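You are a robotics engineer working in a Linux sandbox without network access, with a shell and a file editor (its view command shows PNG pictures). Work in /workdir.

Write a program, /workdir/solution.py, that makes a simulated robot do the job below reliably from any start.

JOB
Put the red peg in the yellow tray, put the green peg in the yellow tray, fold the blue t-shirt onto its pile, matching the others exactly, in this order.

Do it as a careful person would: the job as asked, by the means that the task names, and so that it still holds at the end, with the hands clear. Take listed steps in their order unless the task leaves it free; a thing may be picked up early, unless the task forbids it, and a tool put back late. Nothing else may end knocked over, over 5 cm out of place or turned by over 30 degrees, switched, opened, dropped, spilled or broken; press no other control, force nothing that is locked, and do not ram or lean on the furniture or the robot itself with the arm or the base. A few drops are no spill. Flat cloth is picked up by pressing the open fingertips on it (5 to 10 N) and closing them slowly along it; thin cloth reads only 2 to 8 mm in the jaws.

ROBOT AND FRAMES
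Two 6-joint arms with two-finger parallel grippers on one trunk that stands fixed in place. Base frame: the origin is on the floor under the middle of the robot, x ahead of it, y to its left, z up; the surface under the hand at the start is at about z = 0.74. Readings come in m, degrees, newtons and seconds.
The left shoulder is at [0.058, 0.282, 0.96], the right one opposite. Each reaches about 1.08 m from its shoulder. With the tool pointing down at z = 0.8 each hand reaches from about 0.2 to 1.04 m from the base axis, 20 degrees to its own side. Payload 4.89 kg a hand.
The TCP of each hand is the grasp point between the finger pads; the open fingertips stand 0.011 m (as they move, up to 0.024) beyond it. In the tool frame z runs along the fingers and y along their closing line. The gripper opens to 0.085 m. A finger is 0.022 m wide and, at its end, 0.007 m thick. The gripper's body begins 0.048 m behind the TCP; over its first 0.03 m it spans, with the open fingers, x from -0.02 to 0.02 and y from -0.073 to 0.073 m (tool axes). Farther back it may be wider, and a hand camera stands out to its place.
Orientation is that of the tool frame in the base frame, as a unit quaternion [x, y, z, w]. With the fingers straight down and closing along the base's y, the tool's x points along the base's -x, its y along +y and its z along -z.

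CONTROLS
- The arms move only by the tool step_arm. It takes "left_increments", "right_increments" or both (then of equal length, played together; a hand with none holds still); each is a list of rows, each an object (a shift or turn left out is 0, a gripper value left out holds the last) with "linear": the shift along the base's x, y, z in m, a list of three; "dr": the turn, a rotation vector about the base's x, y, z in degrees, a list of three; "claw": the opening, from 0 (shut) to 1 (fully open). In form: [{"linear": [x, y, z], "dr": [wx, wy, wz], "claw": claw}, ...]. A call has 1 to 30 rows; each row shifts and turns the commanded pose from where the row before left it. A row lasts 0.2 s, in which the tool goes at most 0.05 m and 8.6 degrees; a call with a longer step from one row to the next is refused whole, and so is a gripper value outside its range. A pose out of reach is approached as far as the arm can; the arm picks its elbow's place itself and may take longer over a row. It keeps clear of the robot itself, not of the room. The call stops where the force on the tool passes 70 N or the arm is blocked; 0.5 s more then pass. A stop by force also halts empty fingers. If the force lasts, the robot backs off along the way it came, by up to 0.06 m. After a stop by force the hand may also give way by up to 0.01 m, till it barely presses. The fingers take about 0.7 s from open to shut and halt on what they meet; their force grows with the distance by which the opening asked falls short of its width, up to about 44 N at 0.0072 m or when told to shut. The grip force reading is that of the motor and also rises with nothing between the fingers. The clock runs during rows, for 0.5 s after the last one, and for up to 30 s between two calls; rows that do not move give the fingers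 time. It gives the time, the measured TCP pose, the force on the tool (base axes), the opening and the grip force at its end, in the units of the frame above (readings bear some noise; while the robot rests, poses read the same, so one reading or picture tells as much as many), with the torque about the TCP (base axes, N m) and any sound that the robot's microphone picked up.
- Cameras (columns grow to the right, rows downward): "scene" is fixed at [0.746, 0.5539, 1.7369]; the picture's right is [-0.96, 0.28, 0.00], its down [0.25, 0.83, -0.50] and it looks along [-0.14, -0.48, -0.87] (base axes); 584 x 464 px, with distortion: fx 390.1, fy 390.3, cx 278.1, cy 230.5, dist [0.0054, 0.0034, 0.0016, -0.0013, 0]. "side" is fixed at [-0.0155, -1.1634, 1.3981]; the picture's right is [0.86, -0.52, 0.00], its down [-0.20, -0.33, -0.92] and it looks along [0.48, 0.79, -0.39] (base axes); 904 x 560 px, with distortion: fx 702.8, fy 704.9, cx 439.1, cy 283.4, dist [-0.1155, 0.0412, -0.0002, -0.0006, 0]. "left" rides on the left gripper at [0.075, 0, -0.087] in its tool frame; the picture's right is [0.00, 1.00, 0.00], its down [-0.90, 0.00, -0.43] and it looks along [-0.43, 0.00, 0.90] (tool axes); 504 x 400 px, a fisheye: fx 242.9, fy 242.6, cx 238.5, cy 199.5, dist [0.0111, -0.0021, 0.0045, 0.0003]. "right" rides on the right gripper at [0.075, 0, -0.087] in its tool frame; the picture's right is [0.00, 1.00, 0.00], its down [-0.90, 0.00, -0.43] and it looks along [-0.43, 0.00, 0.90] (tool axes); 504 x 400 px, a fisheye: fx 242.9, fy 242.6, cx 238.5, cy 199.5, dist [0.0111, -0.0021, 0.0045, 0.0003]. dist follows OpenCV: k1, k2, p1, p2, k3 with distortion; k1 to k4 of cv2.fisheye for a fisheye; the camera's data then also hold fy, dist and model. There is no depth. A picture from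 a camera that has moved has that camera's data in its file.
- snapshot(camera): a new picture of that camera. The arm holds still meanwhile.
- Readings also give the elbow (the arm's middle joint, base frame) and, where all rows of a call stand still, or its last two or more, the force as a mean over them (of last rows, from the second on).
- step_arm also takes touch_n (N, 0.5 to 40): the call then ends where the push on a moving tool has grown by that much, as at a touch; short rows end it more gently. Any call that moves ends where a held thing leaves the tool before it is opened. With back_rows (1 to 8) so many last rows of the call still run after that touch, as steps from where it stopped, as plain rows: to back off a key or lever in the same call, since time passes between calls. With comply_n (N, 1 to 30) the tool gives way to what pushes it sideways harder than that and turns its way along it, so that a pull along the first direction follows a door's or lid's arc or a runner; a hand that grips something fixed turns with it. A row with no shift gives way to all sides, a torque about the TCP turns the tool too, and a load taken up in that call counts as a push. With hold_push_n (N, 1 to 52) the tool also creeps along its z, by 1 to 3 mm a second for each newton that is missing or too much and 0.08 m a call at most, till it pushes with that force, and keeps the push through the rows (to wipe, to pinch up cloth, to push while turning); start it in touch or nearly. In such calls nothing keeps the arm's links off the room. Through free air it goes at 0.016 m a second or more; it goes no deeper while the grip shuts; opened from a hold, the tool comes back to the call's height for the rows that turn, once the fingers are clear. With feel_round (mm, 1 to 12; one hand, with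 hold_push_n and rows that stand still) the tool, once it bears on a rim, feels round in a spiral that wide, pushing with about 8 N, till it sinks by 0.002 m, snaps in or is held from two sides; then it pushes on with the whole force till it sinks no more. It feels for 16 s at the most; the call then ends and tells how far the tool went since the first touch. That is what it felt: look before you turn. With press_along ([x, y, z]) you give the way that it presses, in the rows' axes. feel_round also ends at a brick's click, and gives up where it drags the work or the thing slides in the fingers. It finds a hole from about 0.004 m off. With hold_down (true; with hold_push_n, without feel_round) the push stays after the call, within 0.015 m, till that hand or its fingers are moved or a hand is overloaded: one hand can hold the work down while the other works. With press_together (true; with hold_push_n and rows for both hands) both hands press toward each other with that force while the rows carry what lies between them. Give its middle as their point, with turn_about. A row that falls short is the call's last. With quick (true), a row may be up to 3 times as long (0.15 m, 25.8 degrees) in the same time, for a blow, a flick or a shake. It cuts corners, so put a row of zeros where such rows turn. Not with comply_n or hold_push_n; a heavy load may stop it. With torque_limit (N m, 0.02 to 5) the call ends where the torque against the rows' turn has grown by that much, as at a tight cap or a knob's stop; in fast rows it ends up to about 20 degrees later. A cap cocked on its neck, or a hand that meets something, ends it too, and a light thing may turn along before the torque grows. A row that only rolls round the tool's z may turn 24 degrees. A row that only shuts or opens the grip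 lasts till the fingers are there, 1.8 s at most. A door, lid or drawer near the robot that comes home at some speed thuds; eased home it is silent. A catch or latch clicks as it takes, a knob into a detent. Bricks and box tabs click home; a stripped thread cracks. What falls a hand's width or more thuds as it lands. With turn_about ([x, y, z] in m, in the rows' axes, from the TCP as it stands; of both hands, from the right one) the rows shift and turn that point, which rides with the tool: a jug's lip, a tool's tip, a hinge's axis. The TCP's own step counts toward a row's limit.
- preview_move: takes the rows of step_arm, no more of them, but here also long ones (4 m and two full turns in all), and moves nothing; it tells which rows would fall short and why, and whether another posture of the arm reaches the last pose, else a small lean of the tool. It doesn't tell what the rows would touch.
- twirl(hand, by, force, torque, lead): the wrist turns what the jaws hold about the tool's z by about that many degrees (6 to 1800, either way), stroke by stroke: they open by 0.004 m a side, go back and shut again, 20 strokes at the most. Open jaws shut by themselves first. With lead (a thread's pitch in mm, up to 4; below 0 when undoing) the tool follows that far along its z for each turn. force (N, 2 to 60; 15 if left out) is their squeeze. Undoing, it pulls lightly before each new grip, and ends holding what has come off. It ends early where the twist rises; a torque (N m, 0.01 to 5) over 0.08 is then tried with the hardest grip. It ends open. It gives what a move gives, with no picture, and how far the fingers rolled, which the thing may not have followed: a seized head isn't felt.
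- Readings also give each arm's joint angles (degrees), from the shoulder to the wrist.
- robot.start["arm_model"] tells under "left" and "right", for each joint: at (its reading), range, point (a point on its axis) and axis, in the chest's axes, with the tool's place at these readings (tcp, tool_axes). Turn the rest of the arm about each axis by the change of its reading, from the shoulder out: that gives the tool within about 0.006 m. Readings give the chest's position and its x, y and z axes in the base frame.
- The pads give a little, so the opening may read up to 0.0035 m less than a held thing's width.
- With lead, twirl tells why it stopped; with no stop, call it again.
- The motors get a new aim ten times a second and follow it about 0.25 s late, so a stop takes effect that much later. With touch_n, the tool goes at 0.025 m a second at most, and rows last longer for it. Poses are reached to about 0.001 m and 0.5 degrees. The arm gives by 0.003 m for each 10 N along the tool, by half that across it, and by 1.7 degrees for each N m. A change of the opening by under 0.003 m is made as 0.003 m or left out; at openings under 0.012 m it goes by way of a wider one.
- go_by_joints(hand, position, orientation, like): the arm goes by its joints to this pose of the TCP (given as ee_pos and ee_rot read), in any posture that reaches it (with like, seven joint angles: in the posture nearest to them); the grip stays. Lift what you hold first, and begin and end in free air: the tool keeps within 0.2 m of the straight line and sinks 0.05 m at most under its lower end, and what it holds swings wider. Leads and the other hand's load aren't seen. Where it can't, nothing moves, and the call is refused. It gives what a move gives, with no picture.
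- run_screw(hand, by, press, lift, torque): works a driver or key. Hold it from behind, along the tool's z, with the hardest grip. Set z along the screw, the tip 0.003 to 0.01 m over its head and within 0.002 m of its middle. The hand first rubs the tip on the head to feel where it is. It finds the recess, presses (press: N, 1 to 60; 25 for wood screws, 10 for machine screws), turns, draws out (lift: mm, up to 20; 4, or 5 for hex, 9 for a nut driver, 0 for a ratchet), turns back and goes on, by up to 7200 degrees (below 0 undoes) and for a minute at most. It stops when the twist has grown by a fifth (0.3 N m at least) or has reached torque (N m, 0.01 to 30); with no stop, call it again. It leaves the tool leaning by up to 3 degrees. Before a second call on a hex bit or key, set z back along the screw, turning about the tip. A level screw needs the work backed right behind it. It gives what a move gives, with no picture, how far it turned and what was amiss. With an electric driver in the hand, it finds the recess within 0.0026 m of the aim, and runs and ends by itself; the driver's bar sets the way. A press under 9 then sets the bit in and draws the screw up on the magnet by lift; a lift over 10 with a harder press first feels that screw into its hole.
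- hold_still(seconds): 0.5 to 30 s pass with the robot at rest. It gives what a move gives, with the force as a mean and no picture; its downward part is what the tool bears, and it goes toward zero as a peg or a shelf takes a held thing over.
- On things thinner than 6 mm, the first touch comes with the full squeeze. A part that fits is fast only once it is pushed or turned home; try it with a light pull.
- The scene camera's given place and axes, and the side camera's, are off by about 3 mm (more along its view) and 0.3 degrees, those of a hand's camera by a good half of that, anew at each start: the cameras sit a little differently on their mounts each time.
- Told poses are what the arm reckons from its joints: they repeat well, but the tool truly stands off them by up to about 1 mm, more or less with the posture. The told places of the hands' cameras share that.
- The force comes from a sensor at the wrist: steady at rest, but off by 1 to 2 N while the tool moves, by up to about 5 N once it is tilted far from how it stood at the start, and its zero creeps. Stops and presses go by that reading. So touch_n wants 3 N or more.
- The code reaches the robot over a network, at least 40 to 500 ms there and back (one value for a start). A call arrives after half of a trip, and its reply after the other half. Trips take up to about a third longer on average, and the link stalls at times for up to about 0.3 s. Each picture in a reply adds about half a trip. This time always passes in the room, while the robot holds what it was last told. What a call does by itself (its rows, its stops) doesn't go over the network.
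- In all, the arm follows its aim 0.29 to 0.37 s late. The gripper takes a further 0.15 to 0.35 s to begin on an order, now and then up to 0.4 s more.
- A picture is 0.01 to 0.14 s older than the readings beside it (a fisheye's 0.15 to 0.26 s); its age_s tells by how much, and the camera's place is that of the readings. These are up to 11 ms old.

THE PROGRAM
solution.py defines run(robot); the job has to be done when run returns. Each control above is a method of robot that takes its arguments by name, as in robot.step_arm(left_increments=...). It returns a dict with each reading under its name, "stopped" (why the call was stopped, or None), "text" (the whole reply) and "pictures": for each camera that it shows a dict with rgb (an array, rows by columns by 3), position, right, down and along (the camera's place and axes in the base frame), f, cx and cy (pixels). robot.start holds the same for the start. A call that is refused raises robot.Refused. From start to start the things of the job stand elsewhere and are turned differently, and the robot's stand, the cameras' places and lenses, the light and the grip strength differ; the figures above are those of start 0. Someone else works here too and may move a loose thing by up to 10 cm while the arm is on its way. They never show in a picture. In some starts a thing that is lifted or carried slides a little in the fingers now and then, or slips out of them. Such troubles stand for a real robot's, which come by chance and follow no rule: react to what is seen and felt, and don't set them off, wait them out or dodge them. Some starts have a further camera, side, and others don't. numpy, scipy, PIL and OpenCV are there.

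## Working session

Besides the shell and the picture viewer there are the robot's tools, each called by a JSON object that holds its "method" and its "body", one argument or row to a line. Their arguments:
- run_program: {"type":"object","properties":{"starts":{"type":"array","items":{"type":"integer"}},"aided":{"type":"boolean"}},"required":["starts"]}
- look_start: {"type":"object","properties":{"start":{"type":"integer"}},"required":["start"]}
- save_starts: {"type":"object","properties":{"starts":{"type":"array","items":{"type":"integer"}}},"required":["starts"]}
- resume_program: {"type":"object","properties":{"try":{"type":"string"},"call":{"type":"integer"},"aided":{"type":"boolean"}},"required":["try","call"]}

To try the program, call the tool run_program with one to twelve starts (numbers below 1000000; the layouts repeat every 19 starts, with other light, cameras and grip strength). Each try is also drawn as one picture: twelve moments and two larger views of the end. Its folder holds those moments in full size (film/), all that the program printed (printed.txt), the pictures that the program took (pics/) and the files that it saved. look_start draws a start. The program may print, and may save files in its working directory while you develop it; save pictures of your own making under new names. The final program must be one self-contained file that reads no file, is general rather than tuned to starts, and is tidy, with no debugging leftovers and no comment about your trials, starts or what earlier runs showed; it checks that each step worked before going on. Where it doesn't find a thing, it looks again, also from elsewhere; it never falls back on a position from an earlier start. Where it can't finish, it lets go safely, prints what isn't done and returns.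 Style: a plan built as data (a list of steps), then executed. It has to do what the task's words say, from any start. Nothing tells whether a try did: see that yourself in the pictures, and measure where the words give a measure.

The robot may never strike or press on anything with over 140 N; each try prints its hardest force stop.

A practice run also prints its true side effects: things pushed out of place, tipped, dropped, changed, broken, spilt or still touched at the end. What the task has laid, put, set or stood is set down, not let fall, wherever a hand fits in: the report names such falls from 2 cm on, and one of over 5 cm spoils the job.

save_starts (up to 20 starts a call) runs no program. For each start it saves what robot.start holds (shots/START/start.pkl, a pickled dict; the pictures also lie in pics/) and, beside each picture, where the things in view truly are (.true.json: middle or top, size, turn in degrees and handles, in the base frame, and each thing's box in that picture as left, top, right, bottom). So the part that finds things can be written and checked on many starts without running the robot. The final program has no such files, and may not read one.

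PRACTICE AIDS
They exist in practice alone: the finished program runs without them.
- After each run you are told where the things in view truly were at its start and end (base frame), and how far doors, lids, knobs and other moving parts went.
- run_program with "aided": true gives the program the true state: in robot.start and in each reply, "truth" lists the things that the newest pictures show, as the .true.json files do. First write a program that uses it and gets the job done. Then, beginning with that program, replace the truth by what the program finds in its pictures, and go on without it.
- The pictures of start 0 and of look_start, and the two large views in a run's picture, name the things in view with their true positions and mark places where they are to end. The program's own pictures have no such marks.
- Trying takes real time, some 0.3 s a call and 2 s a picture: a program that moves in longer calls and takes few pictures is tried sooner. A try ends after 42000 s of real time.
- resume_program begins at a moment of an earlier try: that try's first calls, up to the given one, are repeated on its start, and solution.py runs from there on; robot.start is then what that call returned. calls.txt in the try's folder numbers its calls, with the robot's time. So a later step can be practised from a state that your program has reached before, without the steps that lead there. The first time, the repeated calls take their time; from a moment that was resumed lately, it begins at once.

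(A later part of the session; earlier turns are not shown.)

```bash
cd /workdir; for s in 4 6 14 2 8; do echo "== $s"; grep -E "^PAT" runs/031_start$s/log.txt | cut -c1-200; done; echo; grep -v "^     T" runs/031_start16/log.txt | awk '/STAGE spread_shirt/{p=1} p' | cut -c1-235
```

```text
== 4
PAT before 0.842 [0.591, -0.524, 0.792] [[0.742, -0.428, 0.814], [0.432, -0.378, 0.793], [0.43, -0.668, 0.788], [0.748, -0.671, 0.795]]
PAT shoulders 0.825 [0.592, -0.524, 0.791] [[0.755, -0.422, 0.791], [0.432, -0.378, 0.793], [0.431, -0.668, 0.788], [0.752, -0.677, 0.79]]
PAT inner 0.823 [0.592, -0.524, 0.791] [[0.757, -0.421, 0.789], [0.432, -0.378, 0.793], [0.431, -0.668, 0.788], [0.752, -0.678, 0.789]]
PAT strokes 0.847 [0.712, -0.522, 0.797] [[0.834, -0.417, 0.791], [0.559, -0.424, 0.814], [0.652, -0.668, 0.795], [0.819, -0.659, 0.763]]
== 6
PAT before 0.821 [0.595, -0.469, 0.792] [[0.448, -0.327, 0.808], [0.435, -0.611, 0.797], [0.753, -0.619, 0.794], [0.768, -0.35, 0.804]]
PAT shoulders 0.819 [0.595, -0.469, 0.791] [[0.449, -0.327, 0.807], [0.436, -0.611, 0.797], [0.754, -0.62, 0.791], [0.768, -0.349, 0.797]]
PAT inner 0.818 [0.595, -0.468, 0.791] [[0.448, -0.327, 0.807], [0.436, -0.611, 0.797], [0.754, -0.62, 0.79], [0.768, -0.349, 0.797]]
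PAT strokes 0.87 [0.682, -0.469, 0.801] [[0.591, -0.352, 0.812], [0.593, -0.612, 0.79], [0.78, -0.616, 0.795], [0.834, -0.376, 0.77]]
== 14
PAT before 0.821 [0.647, -0.589, 0.792] [[0.801, -0.447, 0.796], [0.48, -0.461, 0.8], [0.505, -0.747, 0.779], [0.817, -0.719, 0.796]]
PAT shoulders 0.816 [0.647, -0.589, 0.791] [[0.806, -0.442, 0.79], [0.48, -0.461, 0.8], [0.505, -0.747, 0.779], [0.818, -0.719, 0.79]]
PAT inner 0.815 [0.647, -0.589, 0.79] [[0.806, -0.442, 0.79], [0.48, -0.461, 0.8], [0.505, -0.747, 0.779], [0.819, -0.718, 0.79]]
PAT strokes 0.876 [0.778, -0.586, 0.798] [[0.897, -0.459, 0.76], [0.674, -0.461, 0.816], [0.662, -0.732, 0.801], [0.9, -0.678, 0.756]]
== 2
PAT before 0.815 [0.546, -0.573, 0.791] [[0.698, -0.426, 0.794], [0.38, -0.431, 0.799], [0.397, -0.73, 0.792], [0.713, -0.711, 0.791]]
PAT shoulders 0.814 [0.546, -0.573, 0.79] [[0.706, -0.425, 0.79], [0.38, -0.431, 0.799], [0.397, -0.73, 0.792], [0.718, -0.712, 0.786]]
PAT inner 0.814 [0.546, -0.573, 0.79] [[0.706, -0.423, 0.79], [0.38, -0.431, 0.799], [0.397, -0.73, 0.792], [0.718, -0.712, 0.786]]
PAT strokes 0.861 [0.617, -0.567, 0.8] [[0.749, -0.441, 0.775], [0.498, -0.432, 0.798], [0.526, -0.716, 0.797], [0.739, -0.703, 0.78]]
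== 8
PAT before 0.823 [0.547, -0.541, 0.792] [[0.706, -0.405, 0.791], [0.383, -0.412, 0.8], [0.402, -0.701, 0.799], [0.72, -0.673, 0.79]]
PAT shoulders 0.815 [0.547, -0.54, 0.791] [[0.712, -0.401, 0.789], [0.384, -0.412, 0.8], [0.402, -0.701, 0.8], [0.719, -0.68, 0.782]]
PAT inner 0.815 [0.547, -0.54, 0.79] [[0.712, -0.4, 0.789], [0.385, -0.412, 0.801], [0.402, -0.701, 0.8], [0.719, -0.68, 0.781]]
PAT strokes 0.856 [0.648, -0.536, 0.801] [[0.784, -0.431, 0.779], [0.512, -0.447, 0.802], [0.586, -0.682, 0.791], [0.757, -0.66, 0.757]]

STAGE spread_shirt
54 [overview<search<look_at_shirt] t=89.8 rows=2 wall=3 stop=None | l [0.6, 0.301, 1.331] F [-0.1, 0.0, 0.4] w 0.0853 ff 0.1 | r [0.601, -0.28, 1.33] F [-0.1, -0.6, -0.1] w 0.0853 ff 0.2
55 snap left
56 snap right
   spread 0.145 0.573
   heap [ 0.772 -0.144] 1.0 0.53
   grip left [0.701 0.07  0.762] [1. 0. 0.]
   grip right [ 0.74  -0.288  0.762] [1. 0. 0.]
57 [carry<take_cloth<open_heap] t=94.3 rows=13 wall=8 stop=None | l [0.7, 0.07, 0.802] F [-0.3, -0.6, 0.8] w 0.0452 ff 0.0 | r [0.741, -0.289, 0.802] F [0.4, 0.0, 0.1] w 0.0452 ff 0.0
58 [carry<take_cloth<open_heap] t=95.7 rows=3 wall=20 stop=None | l [0.701, 0.07, 0.764] F [-1.1, 0.1, 5.1] w 0.0455 ff 0.4 | r [0.741, -0.289, 0.765] F [-1.4, -0.3, 6.4] w 0.0455 ff 0.7
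59 [take_cloth<open_heap<spread_shirt] t=98.7 rows=8 wall=101 stop=None | l [0.701, 0.069, 0.767] F [-1.5, -3.0, 7.3] w 0.0039 ff 9.9 | r [0.741, -0.288, 0.767] F [-0.8, 2.9, 6.8] w 0.0044 ff 5.6
60 [take_cloth<open_heap<spread_shirt] t=100.6 rows=6 wall=72 stop=None | l [0.701, 0.069, 0.767] F [0.8, -3.9, 5.9] w 0.0029 ff 42.8 | r [0.742, -0.288, 0.767] F [-2.1, 2.0, 7.3] w 0.0031 ff 42.7
61 [carry<open_heap<spread_shirt] t=107.3 rows=32 wall=182 stop=None | l [0.853, 0.162, 1.058] F [-1.1, -0.7, -0.2] w 0.0029 ff 42.7 | r [0.895, -0.141, 1.089] F [-1.0, -1.0, -1.1] w 0.0031 ff 43.3
62 [carry<open_heap<spread_shirt] t=109.4 rows=32 wall=44 stop=None | l [0.917, 0.168, 0.993] F [-0.5, -0.3, -0.5] w 0.0029 ff 42.8 | r [0.959, -0.134, 1.023] F [-0.9, -1.1, -1.8] w 0.0031 ff 42.7
63 [release<open_heap<spread_shirt] t=111.3 rows=3 wall=35 stop=None | l [0.917, 0.168, 0.993] F [-0.4, -0.6, -0.2] w 0.0029 ff 42.5 | r [0.928, -0.142, 1.09] F [-0.6, -1.3, -1.7] w 0.04 ff 0.0
64 [open_heap<spread_shirt] t=114.5 rows=8 wall=61 stop=None | l [0.917, 0.168, 0.993] F [-0.8, -0.7, -0.1] w 0.0029 ff 42.4 | r [0.594, -0.027, 1.081] F [-0.2, -0.6, -0.2] w 0.0853 ff 0.1
65 snap right
   grip right [0.566 0.145 0.762] [6. 0. 0.]
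66 [carry<take_cloth<open_heap] t=117.1 rows=8 wall=48 stop=None | l [0.917, 0.168, 0.993] F [-0.8, -0.2, -0.4] w 0.0029 ff 42.7 | r [0.567, 0.146, 0.802] F [-0.1, 0.2, 0.0] w 0.0452 ff 0.0
67 [carry<take_cloth<open_heap] t=118.4 rows=3 wall=29 stop=None | l [0.917, 0.168, 0.993] F [-0.7, -0.2, -0.9] w 0.0029 ff 42.6 | r [0.567, 0.146, 0.766] F [-0.5, -0.5, 7.6] w 0.0455 ff 0.9
68 [take_cloth<open_heap<spread_shirt] t=121.5 rows=8 wall=73 stop=None | l [0.917, 0.168, 0.993] F [-0.6, 0.2, -0.6] w 0.0029 ff 42.9 | r [0.567, 0.146, 0.768] F [-1.0, -0.5, 7.5] w 0.0044 ff 42.7
69 [carry<hang_and_lay<lay_flat] t=126.2 rows=20 wall=163 stop=None | l [0.98, 0.341, 1.325] F [-2.3, -0.5, -1.8] w 0.0029 ff 42.8 | r [0.98, -0.204, 1.323] F [-1.8, -1.8, -3.9] w 0.0039 ff 42.7
70 [pull_taut<hang_and_lay<lay_flat] t=128.6 rows=16 wall=65 stop=stopped in row 9 (right hand): the force on the tool changed by as much as was asked; the commanded pose now lies on the row's line, as far along as the tool got | l [0.
   SHORT 0.037 right joints allow a turn about the tool's z of: [260.0, -90.0]
   taut 0.56 of 0.6
71 [carry<hang_and_lay<lay_flat] t=134.1 rows=24 wall=176 stop=None | l [0.396, 0.34, 0.772] F [0.2, -2.8, 0.7] w 0.0029 ff 43.0 | r [0.396, -0.218, 0.771] F [0.5, 1.7, 0.4] w 0.0036 ff 42.9
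72 [release<hang_and_lay<lay_flat] t=136.9 rows=3 wall=97 stop=None | l [0.398, 0.341, 0.84] F [-0.1, -0.4, 0.6] w 0.0408 ff 0.2 | r [0.396, -0.218, 0.841] F [0.0, -0.2, -0.4] w 0.0395 ff 0.1
STAGE check_flat
73 [overview<search<look_at_shirt] t=139.9 rows=11 wall=46 stop=None | l [0.6, 0.301, 1.329] F [-0.3, 0.0, 0.1] w 0.0853 ff 0.1 | r [0.599, -0.281, 1.33] F [-0.5, 0.0, -0.2] w 0.0853 ff 0.0
74 snap left
75 snap right
   flat [0.602 0.38 ] 86.9 0.96 side 85.7 [-0.639 -0.233] 0.292 [0.5860539  0.16334666]
STAGE fold_first_side
   grip left [0.752 0.334 0.762] [87.  0.  0.]
   grip right [ 0.719 -0.239  0.762] [87.  0.  0.]
76 [carry<take_cloth<fold_first_side] t=143.6 rows=12 wall=8 stop=None | l [0.752, 0.335, 0.801] F [-0.4, -0.2, 0.7] w 0.0452 ff 0.1 | r [0.718, -0.24, 0.802] F [0.0, 0.1, -0.1] w 0.0452 ff 0.1
77 [carry<take_cloth<fold_first_side] t=144.9 rows=3 wall=28 stop=None | l [0.752, 0.335, 0.764] F [-1.7, -0.1, 7.6] w 0.0455 ff 0.6 | r [0.718, -0.24, 0.766] F [-0.5, 0.0, 8.8] w 0.0455 ff 1.6
78 [take_cloth<fold_first_side] t=147.9 rows=8 wall=144 stop=None | l [0.752, 0.335, 0.766] F [-0.3, -1.7, 7.4] w 0.0052 ff 17.5 | r [0.718, -0.24, 0.768] F [-1.6, 0.3, 7.3] w 0.0036 ff 7.8
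79 [take_cloth<fold_first_side] t=149.8 rows=6 wall=100 stop=None | l [0.752, 0.335, 0.766] F [-0.2, -1.5, 7.1] w 0.0039 ff 42.4 | r [0.718, -0.24, 0.769] F [-1.0, 0.4, 6.5] w 0.0023 ff 42.1
80 [carry<hang_and_lay<fold_first_side] t=153.6 rows=15 wall=111 stop=None | l [0.964, 0.378, 1.277] F [-1.6, -1.5, -1.7] w 0.0036 ff 42.8 | r [0.962, -0.234, 1.278] F [-1.5, -0.7, -3.6] w 0.0021 ff 43.2
81 [carry<hang_and_lay<fold_first_side] t=158.7 rows=22 wall=91 stop=None | l [0.423, 0.378, 0.775] F [0.5, -1.6, 0.6] w 0.0036 ff 43.0 | r [0.421, -0.231, 0.775] F [-0.1, 0.1, -1.3] w 0.0021 ff 43.1
82 [release<hang_and_lay<fold_first_side] t=160.6 rows=3 wall=27 stop=None | l [0.415, 0.378, 0.843] F [-0.2, -0.5, 0.1] w 0.0395 ff 0.1 | r [0.414, -0.231, 0.844] F [-0.5, -0.7, -1.0] w 0.04 ff 0.0
STAGE check_first_fold
83 [overview<search<look_at_shirt] t=163.6 rows=11 wall=4 stop=None | l [0.599, 0.3, 1.33] F [-0.5, -0.2, 0.3] w 0.0848 ff 0.0 | r [0.597, -0.281, 1.331] F [-0.5, 0.0, 0.0] w 0.0853 ff 0.1
84 snap left
85 snap right
   one side [0.546 0.41 ] 86.8 0.97 fold 91.1 [-0.011 -0.147] sleeve [-0.277 -0.17 ] corner [-0.554 -0.15 ] 0.264
   SETBACK check the first fold the second side does not lie open
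STAGE spread_shirt
86 [overview<search<look_at_shirt] t=165.0 rows=1 wall=2 stop=None | l [0.601, 0.3, 1.329] F [0.0, -0.3, 0.8] w 0.0848 ff 0.1 | r [0.601, -0.28, 1.33] F [-0.5, -0.6, -0.1] w 0.0853 ff 0.0
87 snap left
88 snap right
   spread 0.265 0.68
   turn over [0.549 0.41 ] 86.6 0.97 [0.759 0.329] [ 0.836 -0.128]
   grip left [0.759 0.329 0.762] [87.  0.  0.]
   grip right [ 0.836 -0.128  0.762] [110.   0.   0.]
89 [carry<take_cloth<turn_over] t=169.9 rows=14 wall=7 stop=None | l [0.759, 0.33, 0.801] F [-0.2, -0.4, 0.6] w 0.0447 ff 0.0 | r [0.836, -0.128, 0.802] F [0.0, 0.3, 0.0] w 0.0452 ff 0.1
90 [carry<take_cloth<turn_over] t=171.2 rows=3 wall=17 stop=None | l [0.76, 0.33, 0.764] F [-1.1, -0.2, 6.4] w 0.0452 ff 1.1 | r [0.836, -0.128, 0.765] F [-2.0, -0.4, 6.3] w 0.0455 ff 1.0
91 [take_cloth<turn_over<spread_shirt] t=173.5 rows=8 wall=69 stop=None | l [0.76, 0.33, 0.767] F [-0.8, -0.6, 6.0] w 0.0052 ff 5.4 | r [0.837, -0.128, 0.767] F [-2.2, -0.5, 8.5] w 0.0031 ff 42.9
92 [take_cloth<turn_over<spread_shirt] t=175.5 rows=6 wall=68 stop=None | l [0.76, 0.33, 0.767] F [-1.3, -0.9, 6.6] w 0.0031 ff 41.7 | r [0.837, -0.128, 0.767] F [-2.1, -0.3, 8.6] w 0.0031 ff 43.1
93 [carry<hang_and_lay<lay_flat] t=179.2 rows=15 wall=106 stop=None | l [0.98, 0.343, 1.323] F [-2.5, -0.4, -1.6] w 0.0031 ff 41.4 | r [0.98, -0.204, 1.322] F [-1.2, -2.4, -4.5] w 0.0031 ff 42.4
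94 [pull_taut<hang_and_lay<lay_flat] t=183.3 rows=16 wall=89 stop=stopped in row 16 (right hand): the force on the tool changed by as much as was asked; the commanded pose now lies on the row's line, as far along as the tool got | l [0
   SHORT 0.005 right joints allow a turn about the tool's z of: [260.0, -90.0]
   taut 0.594 of 0.6
95 [carry<hang_and_lay<lay_flat] t=188.9 rows=24 wall=130 stop=None | l [0.396, 0.34, 0.772] F [0.7, -2.9, 1.0] w 0.0031 ff 41.2 | r [0.398, -0.252, 0.772] F [1.1, 2.3, 3.7] w 0.0031 ff 42.7
96 [release<hang_and_lay<lay_flat] t=191.3 rows=3 wall=50 stop=None | l [0.396, 0.341, 0.841] F [-0.5, -0.4, 0.1] w 0.04 ff 0.2 | r [0.398, -0.253, 0.841] F [-0.1, 0.1, -0.1] w 0.04 ff 0.0
STAGE check_flat
97 [overview<search<look_at_shirt] t=194.3 rows=11 wall=33 stop=None | l [0.6, 0.301, 1.33] F [-0.4, -0.4, 0.3] w 0.0853 ff 0.0 | r [0.601, -0.282, 1.331] F [0.3, 0.1, -0.1] w 0.0853 ff 0.0
98 snap left
99 snap right
   flat [0.582 0.38 ] 83.4 0.83 side 98.8 [-0.545 -0.295] 0.262 [0.6037979  0.19886707]
   SETBACK check that it lies flat the shirt does not lie flat
STAGE spread_shirt
100 [overview<search<look_at_shirt] t=195.8 rows=1 wall=3 stop=None | l [0.6, 0.3, 1.33] F [-0.4, -0.4, 0.6] w 0.0853 ff 0.0 | r [0.599, -0.28, 1.33] F [0.1, -0.2, -0.2] w 0.0853 ff 0.0
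101 snap left
102 snap right
   spread 0.262 0.655
   turn over [0.58  0.379] 83.7 0.84 [0.786 0.288] [ 0.777 -0.176]
   grip left [0.786 0.288 0.762] [84.  0.  0.]
   grip right [ 0.777 -0.176  0.762] [99.  0.  0.]
103 [carry<take_cloth<turn_over] t=199.7 rows=13 wall=6 stop=None | l [0.786, 0.289, 0.802] F [-0.5, -0.1, 0.3] w 0.0452 ff 0.0 | r [0.776, -0.176, 0.801] F [-0.3, -0.5, -0.1] w 0.0452 ff 0.1
104 [carry<take_cloth<turn_over] t=201.1 rows=3 wall=16 stop=None | l [0.786, 0.289, 0.764] F [-0.1, -0.6, 5.4] w 0.0455 ff 0.9 | r [0.776, -0.177, 0.765] F [0.2, 0.8, 6.2] w 0.0452 ff 0.3
105 [take_cloth<turn_over<spread_shirt] t=203.4 rows=8 wall=60 stop=None | l [0.786, 0.289, 0.766] F [-0.6, -0.2, 6.8] w 0.0039 ff 8.4 | r [0.776, -0.176, 0.768] F [-1.2, -0.4, 6.1] w 0.0047 ff 8.6
106 [take_cloth<turn_over<spread_shirt] t=205.3 rows=6 wall=55 stop=None | l [0.786, 0.288, 0.766] F [-0.7, -0.1, 7.1] w 0.0031 ff 43.0 | r [0.776, -0.177, 0.768] F [-0.2, 0.7, 5.4] w 0.0036 ff 42.7
107 [carry<hang_and_lay<lay_flat] t=209.1 rows=15 wall=183 stop=None | l [0.979, 0.342, 1.324] F [-2.3, -0.8, -1.8] w 0.0031 ff 42.8 | r [0.978, -0.204, 1.322] F [-1.7, -2.6, -4.3] w 0.0036 ff 42.8
108 [pull_taut<hang_and_lay<lay_flat] t=213.1 rows=16 wall=84 stop=stopped in row 16 (right hand): the force on the tool changed by as much as was asked; the commanded pose now lies on the row's line, as far along as the tool got | l [
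   SHORT 0.006 right joints allow a turn about the tool's z of: [260.0, -90.0]
   taut 0.593 of 0.6
109 [carry<hang_and_lay<lay_flat] t=218.6 rows=24 wall=156 stop=None | l [0.396, 0.34, 0.772] F [0.0, -2.7, 1.1] w 0.0029 ff 43.1 | r [0.398, -0.25, 0.772] F [0.1, 2.3, 2.1] w 0.0031 ff 43.1
110 [release<hang_and_lay<lay_flat] t=221.4 rows=3 wall=86 stop=None | l [0.397, 0.341, 0.841] F [0.0, -0.6, -0.1] w 0.04 ff 0.0 | r [0.399, -0.251, 0.841] F [-0.6, -0.5, 0.2] w 0.0403 ff 0.0
STAGE check_flat
111 [overview<search<look_at_shirt] t=224.3 rows=11 wall=36 stop=None | l [0.599, 0.301, 1.33] F [-0.1, -0.6, 0.0] w 0.0853 ff 0.0 | r [0.601, -0.28, 1.33] F [-0.1, 0.2, 0.2] w 0.0853 ff 0.0
112 snap left
113 snap right
   flat [0.58  0.365] 81.4 0.77 side 96.9 [-0.564 -0.316] 0.263 None
   SETBACK check that it lies flat the shirt lies face down
STAGE spread_shirt
114 [overview<search<look_at_shirt] t=225.8 rows=1 wall=3 stop=None | l [0.6, 0.301, 1.33] F [-0.3, -0.8, 0.3] w 0.0853 ff 0.1 | r [0.6, -0.28, 1.329] F [-0.4, 0.0, -0.1] w 0.0853 ff 0.0
115 snap left
116 snap right
   spread 0.263 0.665
   turn over [0.584 0.364] 82.1 0.76 [0.779 0.269] [ 0.776 -0.211]
   grip left [0.779 0.269 0.762] [82.  0.  0.]
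   grip right [ 0.776 -0.211  0.762] [98.  0.  0.]
117 [carry<take_cloth<turn_over] t=230.4 rows=13 wall=11 stop=None | l [0.779, 0.269, 0.802] F [-0.1, -0.5, 0.3] w 0.0452 ff 0.1 | r [0.775, -0.212, 0.801] F [-0.1, 0.1, 0.1] w 0.0452 ff 0.1
118 [carry<take_cloth<turn_over] t=231.8 rows=3 wall=22 stop=None | l [0.779, 0.27, 0.764] F [-0.8, -0.1, 6.2] w 0.0455 ff 0.9 | r [0.775, -0.212, 0.765] F [-1.4, 0.6, 7.9] w 0.0455 ff 0.8
119 [take_cloth<turn_over<spread_shirt] t=234.7 rows=8 wall=99 stop=None | l [0.779, 0.269, 0.766] F [-1.6, -0.4, 7.4] w 0.0031 ff 43.1 | r [0.775, -0.212, 0.768] F [-0.2, 1.4, 6.4] w 0.0057 ff 6.5
120 [take_cloth<turn_over<spread_shirt] t=236.7 rows=6 wall=78 stop=None | l [0.779, 0.269, 0.766] F [-1.4, -0.5, 7.2] w 0.0031 ff 43.1 | r [0.775, -0.212, 0.768] F [-0.8, 0.3, 6.4] w 0.0039 ff 39.8
121 [carry<hang_and_lay<lay_flat] t=240.6 rows=15 wall=163 stop=None | l [0.98, 0.343, 1.323] F [-2.5, -0.8, -1.8] w 0.0031 ff 42.8 | r [0.978, -0.206, 1.322] F [-1.7, -2.4, -4.0] w 0.0036 ff 39.0
122 [pull_taut<hang_and_lay<lay_flat] t=245.0 rows=16 wall=130 stop=stopped in row 16 (right hand): the force on the tool changed by as much as was asked; the commanded pose now lies on the row's line, as far along as the tool got | l 
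   SHORT 0.002 right joints allow a turn about the tool's z of: [260.0, -90.0]
   taut 0.599 of 0.6
123 [carry<hang_and_lay<lay_flat] t=250.5 rows=24 wall=170 stop=None | l [0.396, 0.341, 0.772] F [0.4, -3.4, 1.6] w 0.0031 ff 43.2 | r [0.398, -0.257, 0.773] F [0.6, 2.6, 2.6] w 0.0036 ff 39.4
124 [release<hang_and_lay<lay_flat] t=252.9 rows=3 wall=95 stop=None | l [0.396, 0.34, 0.841] F [0.0, -0.4, 0.0] w 0.0403 ff 0.0 | r [0.398, -0.257, 0.842] F [-0.4, 0.1, -0.6] w 0.0403 ff 0.2
STAGE check_flat
125 [overview<search<look_at_shirt] t=256.7 rows=11 wall=80 stop=None | l [0.599, 0.301, 1.332] F [-0.3, -1.0, 0.6] w 0.0848 ff 0.0 | r [0.6, -0.282, 1.331] F [-0.3, 0.0, -0.3] w 0.0853 ff 0.1
126 snap left
127 snap right
   flat [0.575 0.377] 84.0 0.86 side 98.1 [-0.561 -0.298] 0.263 [0.6114921  0.19410022]
   SETBACK check that it lies flat the shirt does not lie flat
STAGE spread_shirt
128 [overview<search<look_at_shirt] t=258.1 rows=1 wall=4 stop=None | l [0.599, 0.3, 1.33] F [-0.5, -0.3, 0.5] w 0.0848 ff 0.0 | r [0.6, -0.28, 1.33] F [-0.3, -0.3, 0.3] w 0.0853 ff 0.1
129 snap left
130 snap right
   spread 0.263 0.655
   turn over [0.575 0.376] 84.1 0.86 [0.774 0.288] [ 0.779 -0.194]
   grip left [0.774 0.288 0.762] [84.  0.  0.]
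   grip right [ 0.779 -0.194  0.762] [99.  0.  0.]
131 [carry<take_cloth<turn_over] t=262.1 rows=13 wall=12 stop=None | l [0.774, 0.288, 0.8] F [-0.1, -0.2, 0.5] w 0.0447 ff 0.0 | r [0.778, -0.194, 0.801] F [-0.1, -0.2, -0.1] w 0.0452 ff 0.1
132 [carry<take_cloth<turn_over] t=263.4 rows=3 wall=30 stop=None | l [0.774, 0.288, 0.764] F [-1.0, -0.1, 7.3] w 0.0452 ff 1.2 | r [0.779, -0.194, 0.765] F [-1.6, -0.5, 5.7] w 0.0455 ff 0.5
133 [take_cloth<turn_over<spread_shirt] t=266.4 rows=8 wall=128 stop=None | l [0.774, 0.288, 0.767] F [0.3, -0.9, 6.3] w 0.0031 ff 43.0 | r [0.78, -0.194, 0.767] F [-2.0, -0.6, 7.8] w 0.0031 ff 34.7
134 [carry<hang_and_lay<lay_flat] t=270.1 rows=15 wall=134 stop=None | l [0.98, 0.341, 1.323] F [-2.1, -0.7, -1.6] w 0.0031 ff 43.4 | r [0.98, -0.204, 1.322] F [-1.7, -2.3, -4.3] w 0.0029 ff 33.5
135 [pull_taut<hang_and_lay<lay_flat] t=273.9 rows=16 wall=112 stop=stopped in row 16 (right hand): the force on the tool changed by as much as was asked; the commanded pose now lies on the row's line, as far along as the tool got | l 
   SHORT 0.009 right joints allow a turn about the tool's z of: [260.0, -90.0]
   taut 0.589 of 0.6
136 [carry<hang_and_lay<lay_flat] t=279.4 rows=24 wall=161 stop=None | l [0.397, 0.34, 0.772] F [0.5, -2.2, 1.4] w 0.0031 ff 43.1 | r [0.397, -0.246, 0.772] F [0.8, 2.5, 1.4] w 0.0023 ff 32.4
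137 [release<hang_and_lay<lay_flat] t=282.3 rows=3 wall=92 stop=None | l [0.397, 0.341, 0.84] F [-0.3, -0.4, 0.4] w 0.04 ff 0.2 | r [0.397, -0.246, 0.841] F [-0.1, 0.2, 0.0] w 0.0403 ff 0.1
STAGE check_flat
138 [overview<search<look_at_shirt] t=285.3 rows=11 wall=30 stop=None | l [0.6, 0.3, 1.329] F [-0.5, -0.4, -0.1] w 0.0848 ff 0.0 | r [0.6, -0.281, 1.33] F [-0.1, 0.2, -0.4] w 0.0853 ff 0.1
139 snap left
140 snap right
   flat [0.572 0.368] 82.8 0.74 side 99.8 [-0.573 -0.315] 0.263 None
   SETBACK check that it lies flat the shirt lies face down
```

```bash
cd /workdir; ls dev; wc -l dev/p*.py
```

```text
air.sh
build.sh
dry.py
dryf.py
e1.py
e10.py
e11.py
e12.py
e13.py
e14.py
e15.py
e16.py
e17.py
e18.py
e19.py
e2.py
e20.py
e3.py
e3_full.py
e4.py
e5.py
e6.py
e7.py
e8.py
e9.py
e_pegs.py
etmp.py
f.py
final.sh
fl.py
geo.py
heaps.py
kin.py
lib0.py
montage0.py
offline.py
p0_dev.py
p1_base.py
p2_see.py
p2b_shape.py
p3_pegs.py
p3_pegs_020.txt
p4_shirt.py
p4_shirt_010.txt
p4_shirt_011.txt
p4_shirt_012.txt
p4_shirt_013.txt
p4_shirt_015.txt
p4_shirt_017.txt
p4_shirt_018.txt
p4_shirt_020.txt
p4_shirt_022.txt
p4_shirt_023.txt
p4_shirt_027.txt
p5_plan.py
res.py
sheet.py
show.py
side.py
stages.py
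t1.py
t2.py
tips.py
v1.py
v2.py
v3.py
vv.py
   36 dev/p0_dev.py
  183 dev/p1_base.py
  148 dev/p2_see.py
   86 dev/p2b_shape.py
  234 dev/p3_pegs.py
  541 dev/p4_shirt.py
   64 dev/p5_plan.py
 1292 total
```

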